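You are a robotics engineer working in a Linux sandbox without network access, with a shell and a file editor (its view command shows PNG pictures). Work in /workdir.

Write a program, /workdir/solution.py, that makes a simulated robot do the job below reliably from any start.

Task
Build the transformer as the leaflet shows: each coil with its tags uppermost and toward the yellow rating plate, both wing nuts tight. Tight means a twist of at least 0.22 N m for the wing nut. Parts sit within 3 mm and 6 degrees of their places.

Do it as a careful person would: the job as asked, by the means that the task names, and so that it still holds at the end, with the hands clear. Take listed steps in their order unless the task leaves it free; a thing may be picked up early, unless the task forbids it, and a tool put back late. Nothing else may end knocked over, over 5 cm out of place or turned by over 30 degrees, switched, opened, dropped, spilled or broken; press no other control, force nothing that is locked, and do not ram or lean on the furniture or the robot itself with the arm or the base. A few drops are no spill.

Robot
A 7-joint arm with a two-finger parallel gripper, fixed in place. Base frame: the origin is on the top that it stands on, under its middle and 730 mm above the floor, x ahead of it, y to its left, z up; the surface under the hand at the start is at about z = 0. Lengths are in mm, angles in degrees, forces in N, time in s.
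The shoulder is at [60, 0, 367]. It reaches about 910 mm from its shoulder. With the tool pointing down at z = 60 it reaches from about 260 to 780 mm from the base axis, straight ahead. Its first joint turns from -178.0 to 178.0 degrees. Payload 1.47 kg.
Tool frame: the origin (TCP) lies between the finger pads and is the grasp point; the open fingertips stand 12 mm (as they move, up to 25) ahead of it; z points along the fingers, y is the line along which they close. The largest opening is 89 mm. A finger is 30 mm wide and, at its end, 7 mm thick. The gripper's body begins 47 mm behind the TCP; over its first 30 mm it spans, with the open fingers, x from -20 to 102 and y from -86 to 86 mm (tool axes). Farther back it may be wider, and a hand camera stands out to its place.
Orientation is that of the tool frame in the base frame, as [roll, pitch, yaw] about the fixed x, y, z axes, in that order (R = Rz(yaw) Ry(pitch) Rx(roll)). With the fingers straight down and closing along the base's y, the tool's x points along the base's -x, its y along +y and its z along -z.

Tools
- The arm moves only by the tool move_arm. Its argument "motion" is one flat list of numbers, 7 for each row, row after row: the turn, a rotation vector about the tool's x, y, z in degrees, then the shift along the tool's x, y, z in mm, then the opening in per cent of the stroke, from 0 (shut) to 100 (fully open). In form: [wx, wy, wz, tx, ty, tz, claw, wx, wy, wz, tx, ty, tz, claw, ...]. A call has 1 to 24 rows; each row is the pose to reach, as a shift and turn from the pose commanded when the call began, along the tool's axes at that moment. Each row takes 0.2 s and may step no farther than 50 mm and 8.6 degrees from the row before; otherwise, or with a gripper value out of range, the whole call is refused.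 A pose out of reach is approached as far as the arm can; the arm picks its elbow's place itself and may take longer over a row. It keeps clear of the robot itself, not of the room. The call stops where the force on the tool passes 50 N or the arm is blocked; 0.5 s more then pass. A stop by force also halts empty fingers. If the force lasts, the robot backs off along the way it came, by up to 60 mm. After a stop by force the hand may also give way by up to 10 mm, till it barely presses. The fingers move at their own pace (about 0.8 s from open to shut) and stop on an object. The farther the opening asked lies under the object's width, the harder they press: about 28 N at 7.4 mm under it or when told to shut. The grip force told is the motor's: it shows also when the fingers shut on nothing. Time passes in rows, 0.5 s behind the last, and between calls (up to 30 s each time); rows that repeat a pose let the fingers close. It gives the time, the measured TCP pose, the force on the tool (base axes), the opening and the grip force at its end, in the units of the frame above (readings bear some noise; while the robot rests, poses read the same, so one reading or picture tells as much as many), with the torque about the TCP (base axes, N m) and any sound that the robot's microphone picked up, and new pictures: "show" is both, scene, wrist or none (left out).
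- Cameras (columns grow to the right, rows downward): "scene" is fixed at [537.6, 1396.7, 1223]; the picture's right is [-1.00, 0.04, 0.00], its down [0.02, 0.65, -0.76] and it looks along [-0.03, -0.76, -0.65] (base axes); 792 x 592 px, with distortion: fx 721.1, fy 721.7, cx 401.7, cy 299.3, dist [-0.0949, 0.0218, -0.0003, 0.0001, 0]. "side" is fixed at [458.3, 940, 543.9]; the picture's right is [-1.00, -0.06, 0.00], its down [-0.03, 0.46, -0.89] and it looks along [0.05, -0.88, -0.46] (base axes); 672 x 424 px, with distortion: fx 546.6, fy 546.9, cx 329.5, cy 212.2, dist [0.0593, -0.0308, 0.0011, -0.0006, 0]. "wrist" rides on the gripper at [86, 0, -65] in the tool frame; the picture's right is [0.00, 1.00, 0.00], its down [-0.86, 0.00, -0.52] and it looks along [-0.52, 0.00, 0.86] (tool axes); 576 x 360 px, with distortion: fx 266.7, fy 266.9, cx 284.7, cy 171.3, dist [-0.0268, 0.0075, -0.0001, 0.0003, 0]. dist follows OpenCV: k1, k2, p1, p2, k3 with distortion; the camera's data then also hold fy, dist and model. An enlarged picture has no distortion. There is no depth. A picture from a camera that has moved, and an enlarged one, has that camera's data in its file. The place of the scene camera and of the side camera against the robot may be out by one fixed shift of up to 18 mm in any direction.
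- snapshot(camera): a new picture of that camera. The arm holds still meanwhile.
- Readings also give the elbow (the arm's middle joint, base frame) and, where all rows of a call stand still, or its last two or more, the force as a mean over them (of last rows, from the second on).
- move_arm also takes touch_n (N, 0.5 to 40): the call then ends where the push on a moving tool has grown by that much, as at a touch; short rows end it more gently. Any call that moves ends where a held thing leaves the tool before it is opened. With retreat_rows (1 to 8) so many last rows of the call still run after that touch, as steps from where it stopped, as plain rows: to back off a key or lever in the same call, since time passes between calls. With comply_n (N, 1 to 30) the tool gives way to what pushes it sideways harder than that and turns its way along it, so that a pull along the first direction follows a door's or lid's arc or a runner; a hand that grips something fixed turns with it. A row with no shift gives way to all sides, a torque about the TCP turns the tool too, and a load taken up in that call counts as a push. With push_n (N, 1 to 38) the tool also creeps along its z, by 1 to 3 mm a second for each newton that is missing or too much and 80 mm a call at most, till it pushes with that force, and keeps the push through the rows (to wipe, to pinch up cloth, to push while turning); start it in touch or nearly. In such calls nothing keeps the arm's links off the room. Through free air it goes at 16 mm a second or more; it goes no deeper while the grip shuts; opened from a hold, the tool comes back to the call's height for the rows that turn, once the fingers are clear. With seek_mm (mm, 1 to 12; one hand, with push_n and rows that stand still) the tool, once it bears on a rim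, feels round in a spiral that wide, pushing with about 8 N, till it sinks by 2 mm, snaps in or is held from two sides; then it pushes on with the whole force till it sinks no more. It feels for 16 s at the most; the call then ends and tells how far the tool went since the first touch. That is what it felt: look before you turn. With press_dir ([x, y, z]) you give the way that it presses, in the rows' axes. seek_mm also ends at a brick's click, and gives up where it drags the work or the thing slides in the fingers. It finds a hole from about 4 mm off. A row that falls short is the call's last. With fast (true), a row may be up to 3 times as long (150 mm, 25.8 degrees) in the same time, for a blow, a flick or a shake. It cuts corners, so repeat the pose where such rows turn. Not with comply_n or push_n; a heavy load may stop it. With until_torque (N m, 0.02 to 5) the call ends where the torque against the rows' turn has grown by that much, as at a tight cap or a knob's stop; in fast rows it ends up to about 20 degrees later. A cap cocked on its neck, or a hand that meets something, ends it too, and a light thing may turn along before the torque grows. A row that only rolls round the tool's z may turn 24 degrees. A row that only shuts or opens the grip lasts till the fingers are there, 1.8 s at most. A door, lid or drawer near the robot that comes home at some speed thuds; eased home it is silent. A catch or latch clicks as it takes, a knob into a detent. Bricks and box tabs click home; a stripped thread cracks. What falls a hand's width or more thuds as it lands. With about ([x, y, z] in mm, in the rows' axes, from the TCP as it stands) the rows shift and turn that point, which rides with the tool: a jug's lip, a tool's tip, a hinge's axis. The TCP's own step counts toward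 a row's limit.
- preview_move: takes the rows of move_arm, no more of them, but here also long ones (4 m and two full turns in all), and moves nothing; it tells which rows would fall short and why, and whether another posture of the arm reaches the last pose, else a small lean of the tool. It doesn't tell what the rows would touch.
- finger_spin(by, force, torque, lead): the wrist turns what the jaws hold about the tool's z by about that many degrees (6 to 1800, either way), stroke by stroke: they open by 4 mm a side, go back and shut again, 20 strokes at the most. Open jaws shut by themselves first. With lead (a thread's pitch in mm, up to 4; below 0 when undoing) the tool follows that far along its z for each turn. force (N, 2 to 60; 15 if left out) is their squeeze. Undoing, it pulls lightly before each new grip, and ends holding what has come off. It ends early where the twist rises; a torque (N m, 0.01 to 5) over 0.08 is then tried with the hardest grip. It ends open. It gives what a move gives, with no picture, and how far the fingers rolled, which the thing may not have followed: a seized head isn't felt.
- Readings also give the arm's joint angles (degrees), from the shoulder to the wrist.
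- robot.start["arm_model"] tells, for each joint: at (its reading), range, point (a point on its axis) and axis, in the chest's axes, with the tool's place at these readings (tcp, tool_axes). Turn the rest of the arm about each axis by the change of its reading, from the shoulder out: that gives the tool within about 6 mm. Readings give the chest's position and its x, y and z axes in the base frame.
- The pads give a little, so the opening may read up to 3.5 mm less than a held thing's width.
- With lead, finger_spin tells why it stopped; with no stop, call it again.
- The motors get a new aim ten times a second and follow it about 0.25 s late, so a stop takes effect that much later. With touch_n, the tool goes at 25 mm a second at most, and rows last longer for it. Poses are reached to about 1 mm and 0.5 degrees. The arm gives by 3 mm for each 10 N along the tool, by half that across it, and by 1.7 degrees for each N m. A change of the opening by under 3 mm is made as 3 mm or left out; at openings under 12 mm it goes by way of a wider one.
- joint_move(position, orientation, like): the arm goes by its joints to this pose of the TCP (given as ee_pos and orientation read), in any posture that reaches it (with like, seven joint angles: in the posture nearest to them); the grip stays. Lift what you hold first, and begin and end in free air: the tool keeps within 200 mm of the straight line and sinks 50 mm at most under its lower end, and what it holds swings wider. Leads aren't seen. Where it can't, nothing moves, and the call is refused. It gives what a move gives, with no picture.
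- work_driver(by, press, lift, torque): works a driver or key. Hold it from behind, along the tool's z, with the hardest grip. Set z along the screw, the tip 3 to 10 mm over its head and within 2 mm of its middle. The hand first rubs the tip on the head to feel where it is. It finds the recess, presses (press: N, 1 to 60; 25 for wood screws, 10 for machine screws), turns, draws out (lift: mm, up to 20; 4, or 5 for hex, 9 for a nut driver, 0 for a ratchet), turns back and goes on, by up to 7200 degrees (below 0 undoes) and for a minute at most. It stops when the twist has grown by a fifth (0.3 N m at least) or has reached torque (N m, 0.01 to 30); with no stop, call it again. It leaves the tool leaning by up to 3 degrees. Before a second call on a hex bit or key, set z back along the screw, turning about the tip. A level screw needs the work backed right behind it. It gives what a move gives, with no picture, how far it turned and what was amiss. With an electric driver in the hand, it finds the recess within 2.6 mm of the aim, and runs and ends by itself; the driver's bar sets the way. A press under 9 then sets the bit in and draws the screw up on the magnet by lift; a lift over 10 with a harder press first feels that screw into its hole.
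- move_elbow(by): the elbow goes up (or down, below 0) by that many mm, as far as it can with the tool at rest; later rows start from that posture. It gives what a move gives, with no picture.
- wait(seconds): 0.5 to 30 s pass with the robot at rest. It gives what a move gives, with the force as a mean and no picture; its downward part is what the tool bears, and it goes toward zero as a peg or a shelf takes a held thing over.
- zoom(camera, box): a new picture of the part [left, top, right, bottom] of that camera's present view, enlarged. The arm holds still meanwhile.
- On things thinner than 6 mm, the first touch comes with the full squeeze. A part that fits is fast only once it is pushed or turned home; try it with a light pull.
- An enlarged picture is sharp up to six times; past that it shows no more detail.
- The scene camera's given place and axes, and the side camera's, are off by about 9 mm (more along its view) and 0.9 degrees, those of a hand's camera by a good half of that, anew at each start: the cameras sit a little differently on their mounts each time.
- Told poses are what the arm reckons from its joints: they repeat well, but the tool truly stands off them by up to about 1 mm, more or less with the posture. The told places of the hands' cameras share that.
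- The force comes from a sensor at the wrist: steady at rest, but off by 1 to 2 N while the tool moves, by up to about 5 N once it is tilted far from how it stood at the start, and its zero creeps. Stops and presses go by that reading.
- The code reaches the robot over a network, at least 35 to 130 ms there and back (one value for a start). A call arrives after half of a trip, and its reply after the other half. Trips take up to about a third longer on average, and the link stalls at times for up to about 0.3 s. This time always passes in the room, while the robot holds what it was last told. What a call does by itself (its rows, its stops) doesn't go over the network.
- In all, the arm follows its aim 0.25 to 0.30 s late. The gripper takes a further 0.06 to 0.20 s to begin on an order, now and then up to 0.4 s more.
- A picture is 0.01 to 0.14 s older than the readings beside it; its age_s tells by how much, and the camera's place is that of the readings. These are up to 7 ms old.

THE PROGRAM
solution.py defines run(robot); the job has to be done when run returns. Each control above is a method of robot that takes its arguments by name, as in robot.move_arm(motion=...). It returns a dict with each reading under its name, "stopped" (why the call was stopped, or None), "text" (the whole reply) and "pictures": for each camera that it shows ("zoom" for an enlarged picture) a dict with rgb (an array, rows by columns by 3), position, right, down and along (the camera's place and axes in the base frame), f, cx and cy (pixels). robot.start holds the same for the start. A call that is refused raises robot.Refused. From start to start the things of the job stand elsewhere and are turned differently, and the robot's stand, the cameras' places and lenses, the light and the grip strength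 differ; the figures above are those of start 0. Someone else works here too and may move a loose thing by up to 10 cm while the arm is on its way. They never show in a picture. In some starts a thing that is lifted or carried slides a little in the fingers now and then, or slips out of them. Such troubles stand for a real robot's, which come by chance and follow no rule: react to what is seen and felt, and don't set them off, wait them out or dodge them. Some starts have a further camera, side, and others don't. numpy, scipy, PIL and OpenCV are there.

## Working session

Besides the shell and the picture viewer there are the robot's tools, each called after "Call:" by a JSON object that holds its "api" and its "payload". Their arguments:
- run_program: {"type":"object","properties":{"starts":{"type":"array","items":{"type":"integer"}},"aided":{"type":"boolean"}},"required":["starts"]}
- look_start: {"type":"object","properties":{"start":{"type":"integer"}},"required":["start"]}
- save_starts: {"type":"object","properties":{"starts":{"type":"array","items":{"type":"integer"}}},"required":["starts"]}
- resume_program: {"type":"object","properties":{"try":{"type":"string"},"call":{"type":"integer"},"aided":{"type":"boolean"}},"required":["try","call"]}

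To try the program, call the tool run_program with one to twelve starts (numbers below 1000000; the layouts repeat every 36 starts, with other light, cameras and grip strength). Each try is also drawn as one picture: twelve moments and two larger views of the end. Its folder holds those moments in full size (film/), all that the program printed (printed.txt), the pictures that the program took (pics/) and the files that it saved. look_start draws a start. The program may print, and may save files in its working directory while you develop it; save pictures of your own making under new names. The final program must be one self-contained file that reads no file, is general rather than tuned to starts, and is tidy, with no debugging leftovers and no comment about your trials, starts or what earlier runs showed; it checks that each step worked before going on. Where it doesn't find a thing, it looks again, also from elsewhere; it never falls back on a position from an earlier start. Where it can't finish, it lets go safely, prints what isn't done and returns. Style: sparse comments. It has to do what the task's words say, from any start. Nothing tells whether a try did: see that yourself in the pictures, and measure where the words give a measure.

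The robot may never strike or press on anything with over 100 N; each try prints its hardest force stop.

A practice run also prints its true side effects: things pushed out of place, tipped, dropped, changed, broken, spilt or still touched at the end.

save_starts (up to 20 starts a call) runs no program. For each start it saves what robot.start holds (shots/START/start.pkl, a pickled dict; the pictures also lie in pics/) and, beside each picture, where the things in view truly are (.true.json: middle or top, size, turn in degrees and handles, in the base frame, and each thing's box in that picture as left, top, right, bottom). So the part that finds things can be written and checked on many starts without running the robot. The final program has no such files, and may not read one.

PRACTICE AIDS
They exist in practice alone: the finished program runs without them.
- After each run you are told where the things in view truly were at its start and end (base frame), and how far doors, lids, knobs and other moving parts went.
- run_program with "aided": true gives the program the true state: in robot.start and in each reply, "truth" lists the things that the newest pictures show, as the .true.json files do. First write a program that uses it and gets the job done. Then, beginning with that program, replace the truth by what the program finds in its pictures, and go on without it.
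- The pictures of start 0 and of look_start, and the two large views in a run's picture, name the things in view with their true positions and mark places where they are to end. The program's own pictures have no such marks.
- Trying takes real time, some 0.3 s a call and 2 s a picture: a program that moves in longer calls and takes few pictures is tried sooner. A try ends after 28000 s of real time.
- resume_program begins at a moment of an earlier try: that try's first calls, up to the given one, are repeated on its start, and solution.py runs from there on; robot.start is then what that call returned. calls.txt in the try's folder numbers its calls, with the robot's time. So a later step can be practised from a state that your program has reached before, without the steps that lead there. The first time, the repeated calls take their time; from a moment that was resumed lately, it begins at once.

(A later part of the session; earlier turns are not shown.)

Call:
{"api": "run_program", "payload": {"starts": [89,121,38,41,42,45,46,47]}}

```text
start 89: the program ran to its end; ended at 40 s after 29 calls; force stops 0; side effects: none; picture: runs/027_start89/film.png
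truly, at the start (base frame, mm): fibre collar middle [240.0, 415.0, 19.0], turned -90.0 degrees; fibre collar middle [240.0, 495.0, 19.0], turned -90.0 degrees; yellow coil middle [279.0, 587.0, 24.0], turned 88.0 degrees; green coil middle [182.0, 628.0, 20.0], turned 73.0 degrees; fibre collar middle [214.0, 86.0, 19.0], turned -89.0 degrees; fibre collar middle [216.0, 6.0, 19.0], turned -89.0 degrees; yellow coil middle [343.0, 83.0, 24.0], turned -54.0 degrees; green coil middle [374.0, -9.0, 21.0], turned 84.0 degrees; laminated yoke middle [296.0, 680.0, 12.0], turned 35.0 degrees; clamp strap middle [303.0, -82.0, 20.0], turned 1.0 degrees; wing nut middle [163.0, 526.0, 7.0], turned -96.0 degrees; wing nut middle [297.0, -142.0, 7.0], turned 16.0 degrees; transformer leaflet middle [540.0, 343.0, 133.0], turned -95.0 degrees; transformer core middle [280.0, 250.0, 70.0], turned -90.0 degrees; yoke board middle [261.0, 2.0, 10.0], turned -89.0 degrees
truly, at the end (base frame, mm): fibre collar middle [240.0, 415.0, 19.0], turned -90.0 degrees; fibre collar middle [240.0, 495.0, 19.0], turned -90.0 degrees; yellow coil middle [279.0, 587.0, 24.0], turned 88.0 degrees; green coil middle [182.0, 628.0, 20.0], turned 73.0 degrees; fibre collar middle [214.0, 86.0, 19.0], turned -89.0 degrees; fibre collar middle [216.0, 6.0, 19.0], turned -89.0 degrees; yellow coil middle [343.0, 83.0, 24.0], turned -54.0 degrees; green coil middle [374.0, -9.0, 21.0], turned 84.0 degrees; laminated yoke middle [296.0, 680.0, 12.0], turned 35.0 degrees; clamp strap middle [303.0, -82.0, 20.0], turned 1.0 degrees; wing nut middle [163.0, 526.0, 7.0], turned -96.0 degrees; wing nut middle [297.0, -142.0, 7.0], turned 16.0 degrees; yoke board middle [261.0, 2.0, 10.0], turned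 -89.0 degrees
Not finished: the core was not found. Not put on: collar, collar, yellow coil, yellow coil, collar, collar, green coil, green coil, yoke, strap, wing nut, wing nut.
t=40 real=75 cpu=13 calls=29

start 121: the program ran to its end; ended at 1004 s after 656 calls; force stops 0; side effects: none; picture: runs/027_start121/film.png
truly, at the start (base frame, mm): fibre collar middle [534.0, 194.0, 19.0], turned -135.0 degrees; fibre collar middle [590.0, 251.0, 19.0], turned -135.0 degrees; yellow coil middle [591.0, 149.0, 24.0], turned -133.0 degrees; green coil middle [733.0, 157.0, 19.0], turned 179.0 degrees; fibre collar middle [268.0, -75.0, 19.0], turned -132.0 degrees; fibre collar middle [215.0, -135.0, 19.0], turned -132.0 degrees; yellow coil middle [318.0, -118.0, 24.0], turned 142.0 degrees; green coil middle [289.0, -201.0, 21.0], turned -132.0 degrees; laminated yoke middle [818.0, 258.0, 12.0], turned 126.0 degrees; clamp strap middle [218.0, -259.0, 20.0], turned -42.0 degrees; wing nut middle [672.0, 274.0, 17.0], turned -10.0 degrees; wing nut middle [386.0, -183.0, 8.0], turned -102.0 degrees; transformer core middle [445.0, 49.0, 70.0], turned -135.0 degrees; coil board middle [626.0, 223.0, 10.0], turned -135.0 degrees; transformer leaflet middle [645.0, -142.0, 133.0], turned -134.0 degrees
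truly, at the end (base frame, mm): fibre collar middle [420.0, 24.0, 39.0], turned 135.0 degrees; fibre collar middle [471.0, 75.0, 39.0], turned -45.0 degrees; yellow coil middle [467.0, 79.0, 57.0], turned -135.0 degrees; green coil middle [416.0, 29.0, 90.0], turned -135.0 degrees; fibre collar middle [471.0, 75.0, 75.0], turned -45.0 degrees; fibre collar middle [420.0, 24.0, 75.0], turned -136.0 degrees; yellow coil middle [416.0, 29.0, 57.0], turned -135.0 degrees; green coil middle [467.0, 79.0, 90.0], turned -136.0 degrees; laminated yoke middle [446.0, 50.0, 117.0], turned -135.0 degrees; clamp strap middle [445.0, 50.0, 131.0], turned 45.0 degrees; wing nut middle [471.0, 75.0, 144.0], turned 96.0 degrees; wing nut middle [420.0, 24.0, 144.0], turned 94.0 degrees; transformer core middle [445.0, 50.0, 70.0], turned -135.0 degrees; transformer leaflet middle [645.0, -142.0, 133.0], turned -134.0 degrees; yoke board middle [245.0, -169.0, 10.0], turned -132.0 degrees; coil board middle [625.0, 222.0, 10.0], turned -135.0 degrees
explored t=101 pics=43 things=12 boards=2 leaflet=True
TROUBLE take the part has moved
TROUBLE put_on no way with the part
TROUBLE set_down the part slipped out
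TROUBLE take the part has moved
TROUBLE approach the part is not where it was
TROUBLE take the part slipped out
t=1004 real=1384 cpu=188 calls=656

start 38: the program ran to its end; ended at 1018 s after 636 calls; force stops 0; side effects: none; picture: runs/027_start38/film.png
truly, at the start (base frame, mm): fibre collar middle [392.0, 53.0, 19.0], turned -135.0 degrees; fibre collar middle [449.0, 110.0, 19.0], turned -135.0 degrees; yellow coil middle [572.0, -18.0, 20.0], turned 97.0 degrees; green coil middle [567.0, 200.0, 19.0], turned -29.0 degrees; fibre collar middle [159.0, -180.0, 19.0], turned -135.0 degrees; fibre collar middle [103.0, -237.0, 19.0], turned -135.0 degrees; yellow coil middle [278.0, -301.0, 21.0], turned -127.0 degrees; green coil middle [173.0, -307.0, 21.0], turned -135.0 degrees; laminated yoke middle [643.0, 97.0, 21.0], turned 25.0 degrees; clamp strap middle [99.0, -361.0, 20.0], turned -45.0 degrees; wing nut middle [487.0, 139.0, 17.0], turned 122.0 degrees; wing nut middle [98.0, -446.0, 8.0], turned 150.0 degrees; coil board middle [484.0, 81.0, 10.0], turned -135.0 degrees; transformer core middle [304.0, -92.0, 70.0], turned -135.0 degrees
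truly, at the end (base frame, mm): fibre collar middle [353.0, -84.0, 39.0], turned -18.0 degrees; fibre collar middle [331.0, -153.0, 39.0], turned -108.0 degrees; yellow coil middle [347.0, -82.0, 57.0], turned -108.0 degrees; green coil middle [326.0, -151.0, 90.0], turned -108.0 degrees; fibre collar middle [330.0, -153.0, 75.0], turned -108.0 degrees; fibre collar middle [353.0, -84.0, 75.0], turned -18.0 degrees; yellow coil middle [325.0, -151.0, 57.0], turned -109.0 degrees; green coil middle [347.0, -83.0, 90.0], turned -108.0 degrees; laminated yoke middle [341.0, -119.0, 117.0], turned -108.0 degrees; clamp strap middle [341.0, -119.0, 131.0], turned -108.0 degrees; wing nut middle [352.0, -84.0, 144.0], turned -120.0 degrees; wing nut middle [331.0, -153.0, 144.0], turned 59.0 degrees; transformer core middle [341.0, -119.0, 70.0], turned -108.0 degrees; transformer leaflet middle [463.0, -345.0, 133.0], turned -136.0 degrees; yoke board middle [131.0, -272.0, 10.0], turned -135.0 degrees; coil board middle [484.0, 81.0, 10.0], turned -135.0 degrees
explored t=134 pics=49 things=12 boards=2 leaflet=True
t=1018 real=1457 cpu=198 calls=635

start 41: the program ran to its end; ended at 937 s after 596 calls; force stops 0; side effects: none; picture: runs/027_start41/film.png
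truly, at the start (base frame, mm): fibre collar middle [392.0, 53.0, 19.0], turned -135.0 degrees; fibre collar middle [449.0, 110.0, 19.0], turned -135.0 degrees; yellow coil middle [360.0, 130.0, 22.0], turned 55.0 degrees; green coil middle [547.0, 136.0, 21.0], turned 33.0 degrees; fibre collar middle [152.0, -186.0, 19.0], turned -131.0 degrees; fibre collar middle [100.0, -246.0, 19.0], turned -131.0 degrees; yellow coil middle [227.0, -252.0, 24.0], turned -131.0 degrees; green coil middle [210.0, -356.0, 21.0], turned 89.0 degrees; laminated yoke middle [597.0, 212.0, 17.0], turned 0.0 degrees; clamp strap middle [104.0, -370.0, 20.0], turned -41.0 degrees; wing nut middle [541.0, 23.0, 16.0], turned 114.0 degrees; wing nut middle [105.0, -437.0, 8.0], turned 112.0 degrees; coil board middle [484.0, 81.0, 10.0], turned -135.0 degrees; transformer core middle [304.0, -92.0, 70.0], turned -135.0 degrees; transformer leaflet middle [547.0, -235.0, 133.0], turned -129.0 degrees
truly, at the end (base frame, mm): fibre collar middle [279.0, -117.0, 39.0], turned -135.0 degrees; fibre collar middle [330.0, -66.0, 39.0], turned -45.0 degrees; yellow coil middle [275.0, -113.0, 57.0], turned -135.0 degrees; green coil middle [326.0, -62.0, 90.0], turned -134.0 degrees; fibre collar middle [279.0, -117.0, 75.0], turned -135.0 degrees; fibre collar middle [329.0, -66.0, 75.0], turned -46.0 degrees; yellow coil middle [326.0, -62.0, 57.0], turned -136.0 degrees; green coil middle [275.0, -113.0, 90.0], turned -135.0 degrees; laminated yoke middle [305.0, -92.0, 117.0], turned 45.0 degrees; clamp strap middle [304.0, -91.0, 131.0], turned 46.0 degrees; wing nut middle [330.0, -66.0, 144.0], turned 66.0 degrees; wing nut middle [279.0, -117.0, 144.0], turned -109.0 degrees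; transformer core middle [304.0, -92.0, 70.0], turned -135.0 degrees; yoke board middle [130.0, -280.0, 10.0], turned -131.0 degrees; transformer leaflet middle [547.0, -235.0, 133.0], turned -129.0 degrees; coil board middle [484.0, 81.0, 10.0], turned -135.0 degrees
explored t=99 pics=41 things=12 boards=2 leaflet=True
TROUBLE take the part slipped out
TROUBLE put_on the part slipped out
TROUBLE set_down the part slipped out
t=937 real=1333 cpu=176 calls=596

start 42: the program ran to its end; ended at 965 s after 579 calls; force stops 0; side effects: none; picture: runs/027_start42/film.png
truly, at the start (base frame, mm): fibre collar middle [463.0, 124.0, 19.0], turned -135.0 degrees; fibre collar middle [520.0, 180.0, 19.0], turned -135.0 degrees; yellow coil middle [596.0, 88.0, 24.0], turned -37.0 degrees; green coil middle [598.0, 343.0, 12.0], turned -44.0 degrees; fibre collar middle [230.0, -110.0, 19.0], turned -135.0 degrees; fibre collar middle [173.0, -166.0, 19.0], turned -135.0 degrees; yellow coil middle [335.0, -209.0, 24.0], turned -157.0 degrees; green coil middle [244.0, -236.0, 21.0], turned -135.0 degrees; laminated yoke middle [636.0, 191.0, 21.0], turned -45.0 degrees; clamp strap middle [170.0, -290.0, 20.0], turned -45.0 degrees; wing nut middle [590.0, 169.0, 17.0], turned 67.0 degrees; wing nut middle [111.0, -356.0, 8.0], turned 14.0 degrees; transformer leaflet middle [575.0, -215.0, 133.0], turned -138.0 degrees; transformer core middle [375.0, -21.0, 70.0], turned -135.0 degrees; coil board middle [555.0, 152.0, 10.0], turned -135.0 degrees; yoke board middle [202.0, -201.0, 10.0], turned -135.0 degrees
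truly, at the end (base frame, mm): fibre collar middle [400.0, 5.0, 39.0], turned -45.0 degrees; fibre collar middle [349.0, -46.0, 39.0], turned -135.0 degrees; yellow coil middle [396.0, 8.0, 57.0], turned -135.0 degrees; green coil middle [345.0, -43.0, 90.0], turned -135.0 degrees; fibre collar middle [349.0, -47.0, 75.0], turned -45.0 degrees; fibre collar middle [400.0, 4.0, 75.0], turned 45.0 degrees; yellow coil middle [345.0, -43.0, 57.0], turned -136.0 degrees; green coil middle [397.0, 8.0, 90.0], turned -135.0 degrees; laminated yoke middle [375.0, -20.0, 117.0], turned 45.0 degrees; clamp strap middle [375.0, -20.0, 131.0], turned -135.0 degrees; wing nut middle [400.0, 4.0, 144.0], turned 99.0 degrees; wing nut middle [349.0, -46.0, 144.0], turned -117.0 degrees; transformer core middle [375.0, -21.0, 70.0], turned -135.0 degrees; transformer leaflet middle [575.0, -215.0, 133.0], turned -138.0 degrees; yoke board middle [202.0, -201.0, 10.0], turned -135.0 degrees; coil board middle [555.0, 152.0, 10.0], turned -135.0 degrees
explored t=92 pics=40 things=12 boards=2 leaflet=True
TROUBLE approach the part is not where it was
t=965 real=1369 cpu=184 calls=579

start 45: the program ran to its end; ended at 1367 s after 859 calls; force stops 0; side effects: none; picture: runs/027_start45/film.png
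truly, at the start (base frame, mm): fibre collar middle [401.0, 116.0, 19.0], turned -134.0 degrees; fibre collar middle [456.0, 174.0, 19.0], turned -134.0 degrees; yellow coil middle [461.0, 48.0, 24.0], turned -62.0 degrees; green coil middle [649.0, 199.0, 18.0], turned -95.0 degrees; fibre collar middle [159.0, -110.0, 19.0], turned -135.0 degrees; fibre collar middle [103.0, -166.0, 19.0], turned -135.0 degrees; yellow coil middle [229.0, -180.0, 24.0], turned -135.0 degrees; green coil middle [208.0, -266.0, 21.0], turned -160.0 degrees; laminated yoke middle [492.0, 312.0, 20.0], turned -178.0 degrees; clamp strap middle [99.0, -290.0, 20.0], turned -45.0 degrees; wing nut middle [514.0, 100.0, 17.0], turned 117.0 degrees; wing nut middle [63.0, -352.0, 8.0], turned 131.0 degrees; transformer core middle [304.0, -21.0, 70.0], turned -135.0 degrees; coil board middle [492.0, 146.0, 10.0], turned -134.0 degrees; transformer leaflet middle [475.0, -256.0, 133.0], turned -139.0 degrees
truly, at the end (base frame, mm): fibre collar middle [279.0, -46.0, 39.0], turned 45.0 degrees; fibre collar middle [329.0, 5.0, 39.0], turned -45.0 degrees; yellow coil middle [325.0, 8.0, 57.0], turned -135.0 degrees; green coil middle [275.0, -43.0, 90.0], turned -135.0 degrees; fibre collar middle [279.0, -47.0, 75.0], turned -135.0 degrees; fibre collar middle [329.0, 4.0, 75.0], turned 135.0 degrees; yellow coil middle [275.0, -43.0, 57.0], turned -135.0 degrees; green coil middle [326.0, 8.0, 90.0], turned -134.0 degrees; laminated yoke middle [304.0, -20.0, 117.0], turned -135.0 degrees; clamp strap middle [304.0, -20.0, 131.0], turned 45.0 degrees; wing nut middle [329.0, 5.0, 144.0], turned 95.0 degrees; wing nut middle [254.0, -291.0, 7.0], turned 2.0 degrees; yoke board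 middle [131.0, -202.0, 10.0], turned -135.0 degrees
explored t=102 pics=43 things=12 boards=2 leaflet=True
TROUBLE take the part slipped out
TROUBLE set_down the part slipped out
TROUBLE put_on no way with the part
TROUBLE put_on no way with the part
TROUBLE put_on no way with the part
TROUBLE put_on no way with the part
TROUBLE put_on no way with the part
TROUBLE put_on no way with the part
TROUBLE put_on no way with the part
TROUBLE put_on no way with the part
TROUBLE put_on no way with the part
TROUBLE put_on no way with the part
TROUBLE put_on no way with the part
TROUBLE put_on no way with the part
TROUBLE put_on no way with the part
TROUBLE set_down the part slipped out
TROUBLE choose no way to take the wing nut
Not finished: the wing nut would not go on. Not put on: wing nut.
t=1367 real=1738 cpu=345 calls=850

start 46: the program ran to its end; ended at 912 s after 541 calls; force stops 0; side effects: none; picture: runs/027_start46/film.png
truly, at the start (base frame, mm): fibre collar middle [498.0, 159.0, 19.0], turned -135.0 degrees; fibre collar middle [555.0, 216.0, 19.0], turned -135.0 degrees; yellow coil middle [569.0, 89.0, 24.0], turned -135.0 degrees; green coil middle [702.0, 321.0, 12.0], turned -9.0 degrees; fibre collar middle [265.0, -74.0, 19.0], turned -135.0 degrees; fibre collar middle [209.0, -131.0, 19.0], turned -135.0 degrees; yellow coil middle [185.0, -329.0, 21.0], turned -169.0 degrees; green coil middle [315.0, -258.0, 18.0], turned 36.0 degrees; laminated yoke middle [755.0, 168.0, 18.0], turned -174.0 degrees; clamp strap middle [205.0, -255.0, 20.0], turned -45.0 degrees; wing nut middle [630.0, 173.0, 17.0], turned 89.0 degrees; wing nut middle [117.0, -283.0, 8.0], turned 91.0 degrees; transformer core middle [410.0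, 14.0, 70.0], turned -135.0 degrees; coil board middle [590.0, 187.0, 10.0], turned -135.0 degrees
truly, at the end (base frame, mm): fibre collar middle [385.0, -11.0, 39.0], turned -135.0 degrees; fibre collar middle [435.0, 40.0, 39.0], turned -135.0 degrees; yellow coil middle [432.0, 43.0, 57.0], turned -135.0 degrees; green coil middle [431.0, 43.0, 90.0], turned -135.0 degrees; fibre collar middle [385.0, -11.0, 75.0], turned -46.0 degrees; fibre collar middle [436.0, 40.0, 75.0], turned -45.0 degrees; yellow coil middle [381.0, -7.0, 57.0], turned -135.0 degrees; green coil middle [381.0, -7.0, 90.0], turned -135.0 degrees; laminated yoke middle [411.0, 15.0, 117.0], turned 45.0 degrees; clamp strap middle [411.0, 14.0, 131.0], turned 45.0 degrees; wing nut middle [436.0, 40.0, 144.0], turned -86.0 degrees; wing nut middle [385.0, -11.0, 144.0], turned 72.0 degrees; transformer core middle [410.0, 14.0, 70.0], turned -135.0 degrees; yoke board middle [237.0, -166.0, 10.0], turned -135.0 degrees; transformer leaflet middle [635.0, -158.0, 133.0], turned -137.0 degrees; coil board middle [590.0, 188.0, 10.0], turned -135.0 degrees
explored t=122 pics=56 things=12 boards=2 leaflet=True
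t=912 real=1321 cpu=183 calls=541

start 47: the program ran to its end; ended at 856 s after 535 calls; force stops 0; side effects: none; picture: runs/027_start47/film.png
truly, at the start (base frame, mm): fibre collar middle [463.0, 124.0, 19.0], turned -135.0 degrees; fibre collar middle [520.0, 180.0, 19.0], turned -135.0 degrees; yellow coil middle [717.0, 205.0, 20.0], turned 85.0 degrees; green coil middle [590.0, 110.0, 21.0], turned -135.0 degrees; fibre collar middle [239.0, -118.0, 19.0], turned -142.0 degrees; fibre collar middle [176.0, -167.0, 19.0], turned -142.0 degrees; yellow coil middle [301.0, -196.0, 24.0], turned -142.0 degrees; green coil middle [237.0, -245.0, 21.0], turned -142.0 degrees; laminated yoke middle [645.0, 153.0, 21.0], turned -45.0 degrees; clamp strap middle [158.0, -289.0, 20.0], turned -52.0 degrees; wing nut middle [582.0, 354.0, 8.0], turned 101.0 degrees; transformer leaflet middle [531.0, -245.0, 133.0], turned -136.0 degrees; transformer core middle [375.0, -21.0, 70.0], turned -135.0 degrees; yoke board middle [200.0, -205.0, 10.0], turned -142.0 degrees
truly, at the end (base frame, mm): fibre collar middle [349.0, -46.0, 39.0], turned -135.0 degrees; fibre collar middle [400.0, 4.0, 39.0], turned -45.0 degrees; yellow coil middle [345.0, -42.0, 57.0], turned -135.0 degrees; green coil middle [396.0, 8.0, 90.0], turned -135.0 degrees; fibre collar middle [349.0, -46.0, 75.0], turned -45.0 degrees; fibre collar middle [400.0, 4.0, 75.0], turned -135.0 degrees; yellow coil middle [396.0, 8.0, 57.0], turned -135.0 degrees; green coil middle [345.0, -42.0, 90.0], turned -135.0 degrees; laminated yoke middle [375.0, -21.0, 117.0], turned 45.0 degrees; clamp strap middle [375.0, -21.0, 131.0], turned -135.0 degrees; wing nut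 middle [349.0, -46.0, 144.0], turned 70.0 degrees; wing nut middle [400.0, 4.0, 144.0], turned -87.0 degrees; transformer core middle [375.0, -21.0, 70.0], turned -135.0 degrees; transformer leaflet middle [531.0, -245.0, 133.0], turned -136.0 degrees; yoke board middle [200.0, -205.0, 10.0], turned -142.0 degrees; coil board middle [555.0, 152.0, 10.0], turned -135.0 degrees
explored t=90 pics=42 things=12 boards=2 leaflet=True
TROUBLE take the part has moved
TROUBLE approach the part is not where it was
t=856 real=1238 cpu=156 calls=534
```

```bash
cd /workdir; cut -c1-170 runs/027_start89/debug.txt | head -30; echo; grep -n 'find_core\|refind\|core False' runs/027_start38/debug.txt | cut -c1-170| head; grep ' core True' runs/027_start38/debug.txt | awk 'NR<4' | cut -c1-150; grep -m3 "stop:" runs/027_start38/debug.txt | cut -c1-150
```

```text
[5 7s] spot_core -> None
[7 9s] spot_core -> None
[9 12s] spot_core -> None
[12 14s] spot_core -> None
[14 18s] spot_core -> None
[17 20s] spot_core -> None
[21 26s] spot_core -> None
[23 30s] spot_core -> None
[26 36s] spot_core -> None
[28 38s] spot_core -> None

2:[11 16s] find_core -> (array([303.7, -91.6,  -0. ]), np.float64(-134.9804934701446), array([ 3.7, -1.5, -1. ]))
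179:[219 345s] core False [304.7 -93.2   0.2] -134.3 d [0. 0. 0.] s0.19 p90
[91 161s] core True [303.6 -91.3   0.2] -134.9 d [-0.1  0.3  0.3] s0.72 p54
[95 164s] core True [303.7 -91.4   0.8] -134.9 d [ 0.1 -0.   0.5] s0.74 p56
[119 201s] core True [303.6 -91.    0.3] -134.8 d [-0.1  0.4 -0.5] s0.71 p64
[96 168s]   stop: move_arm stopped in row 8: the force on the tool changed by as much as was aske  [-0.4 -0.2  0.2]
[181 295s]   stop: move_arm stopped in row 3: the arm was blocked (arm near the robot's body); the  [ 1.   0.6 -1.7]
[185 300s]   stop: move_arm stopped in row 1: the arm was blocked (arm near the robot's body); the  [ 0.2  0.4 -2.5]
```

```bash
cd /workdir && grep -m1 -B14 -A16 'no way with' runs/027_start45/debug.txt | grep -v 'review' | cut -c1-200; echo;  grep -m1 -B8 -A6 'no way with' runs/027_start121/debug.txt | cut -c1-200
```

```text
[545 881s] put_on -> False
[546 886s] REFUSED joint_move it found no way there; nothing moved [-142.8   41.    20.9  110.7   50.2   68.3 -144. ] [[-96.9, -15.0, -2.5, 140.0, -1.0, 55.0, 90.9]]
[550 896s] hold True held [-19.4   0.1  17.4] rot [15.   1.7 -0.9] w 37.2 moved [0.3 0.6] s0.70 p184
[551 899s] lower -> short 0.3 z 35.8 F [-0.3  1.1 -0.9]
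[552 902s] lower -> short -0.1 z 26.4 F [-0.2  0.9 -1. ]
[555 905s] add wing nut [  -8.8 -398.8   10.5] tilt 1 yaw 90 m87 s0.83 p[185]
[555 905s] set_down -> [  -7.5 -399.     1.4]
[555 905s] choose -> wing nut [  -8.8 -398.8   10.5] tilt 1 yaw 90 m87 s0.83 p[185] cost 5 Y lean 0 tcp [  -8.8 -398.8   35.5] open 29 slant 0  
[560 914s] add wing nut [  -8.8 -397.2   10.6] tilt 1 yaw 90 m62 s0.71 p[185, 186]
[562 916s] approach -> cost 3 Y lean 0 tcp [  -8.8 -397.2   35.6] open 29 slant 0  
[563 919s] lower -> short 0.5 z 36.1 F [-0.4  0.8  0. ]
[568 923s] hold True held [ 0.1 -0.  36.3] rot [-0.   0.9  0. ] w 4.0 moved [0.3 1. ] s0.60 p189
[568 923s] take -> held [ 0.1 -0.  36.3] rot [-0.   0.9  0. ] w 4.0
[569 930s] put_on TROUBLE no way with the part
[571 931s] hold True held [ 0.1 -0.  36.3] rot [-0.   0.7  0. ] w 4.0 moved [0.  0.2] s0.58 p190
[572 935s] lower -> short -0.0 z 43.8 F [-0.6  0.8 -0.3]
[573 938s]   stop: move_arm stopped in row 13: the force on the tool changed by as much as was ask  [0.  0.9 0.6]
[573 938s] lower -> short 1.6 z 36.4 F [0.  0.9 0.6]
[576 941s] add wing nut [  -3.5 -400.7   10.6] tilt 1 yaw 91 m69 s0.78 p[191]
[576 941s] set_down -> [  -3.5 -400.6    0.1]
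[576 941s] choose -> wing nut [  -3.5 -400.7   10.6] tilt 1 yaw 91 m69 s0.78 p[191] cost 3 Y lean 0 tcp [  -3.5 -400.7   35.6] open 29 slant 0  
[579 944s] add wing nut [  -3.8 -400.7   10.5] tilt 1 yaw 91 m68 s0.77 p[191, 192]
[581 946s] approach -> cost 3 Y lean 0 tcp [  -3.8 -400.7   35.5] open 29 slant 0  
[582 949s] lower -> short 0.3 z 35.8 F [-0.3  0.3  0. ]
[587 953s] hold True held [ 0.3  0.  35.7] rot [-0.  -0.1  0. ] w 4.0 moved [0.1 0.1] s0.63 p195
[587 953s] take -> held [ 0.3  0.  35.7] rot [-0.  -0.1  0. ] w 4.0
[588 960s] put_on TROUBLE no way with the part
[590 962s] hold True held [ 0.3  0.1 35.7] rot [-0.  -0.3  0. ] w 4.0 moved [0.  0.2] s0.64 p196
[591 965s] lower -> short -0.3 z 42.9 F [-0.1  0.3 -0.1]

[329 462s] add yoke [858.1 162.3  12.3] tilt 0 yaw 149 m196 s0.87 p[130, 131]
[329 462s] review 132
[334 469s] add yoke [858.  162.4  12.2] tilt 0 yaw 149 m211 s0.88 p[130, 131, 133]
[334 469s] review 134
[336 471s] approach -> cost 50 Y lean 45 tcp [849.  167.8  35.4] open 39 slant 0  
[337 475s] lower -> short -1.7 z 33.7 F [-0.9 -0.1  0.9]
[341 479s] hold True held [-15.7   0.   30.7] rot [-0.7  0.  -0.7] w 24.9 moved [0.8 0.5] s0.84 p136
[341 479s] take -> held [-15.7   0.   30.7] rot [-0.7  0.  -0.7] w 24.9
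[342 484s] put_on TROUBLE no way with the part
[346 490s] hold True held [-16.   -0.   30.8] rot [-0.7  0.  -0.7] w 24.9 moved [0.3 1.3] s0.87 p137
[347 493s] lower -> short 0.2 z 40.6 F [-0.6  0.2 -3.7]
[348 496s]   stop: move_arm stopped in row 13: the force on the tool changed by as much as was ask  [-0.3  0.4 -3.5]
[348 496s] lower -> short 2.9 z 34.3 F [-0.3  0.4 -3.5]
[351 499s] add yoke [432.9 286.1  14.3] tilt 12 yaw -150 m238 s0.86 p[138]
[351 499s] set_down -> [431.9 288.    1.4]
```

```bash
cd /workdir && ls && wc -l src/*.py && cat build.sh
```

```text
armv.py
base.py
base2.py
build.sh
dev.py
dev_collect.py
dev_tail.py
ed.py
explib.py
explib2.py
fake.py
grip.py
kin.py
lg.sh
lib.py
meas.py
meas2.py
meas3.py
mont.py
mounts.pkl
pics
resume.py
room.py
runs
shapes0.py
shots
show.py
sm.sh
solution.py
src
src_bak_ctx4
src_bak_ctx5
src_bak_ctx6
start0
stats.py
tab.py
tab.txt
v
vis0.py
x_nuts.py
   129 src/a_geom.py
   273 src/b_shapes.py
   275 src/c_vision.py
   119 src/d_kin.py
   165 src/e_arm.py
   171 src/f_kinds.py
   313 src/g_bench.py
   352 src/h_plan.py
   443 src/i_job.py
  2240 total
#!/bin/sh
cd /workdir
if [ "$1" = final ]; then cat src/*.py > solution.py; else cat src/*.py dev_tail.py $1 > solution.py; fi
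python -c "import ast;ast.parse(open('/workdir/solution.py').read())"
```

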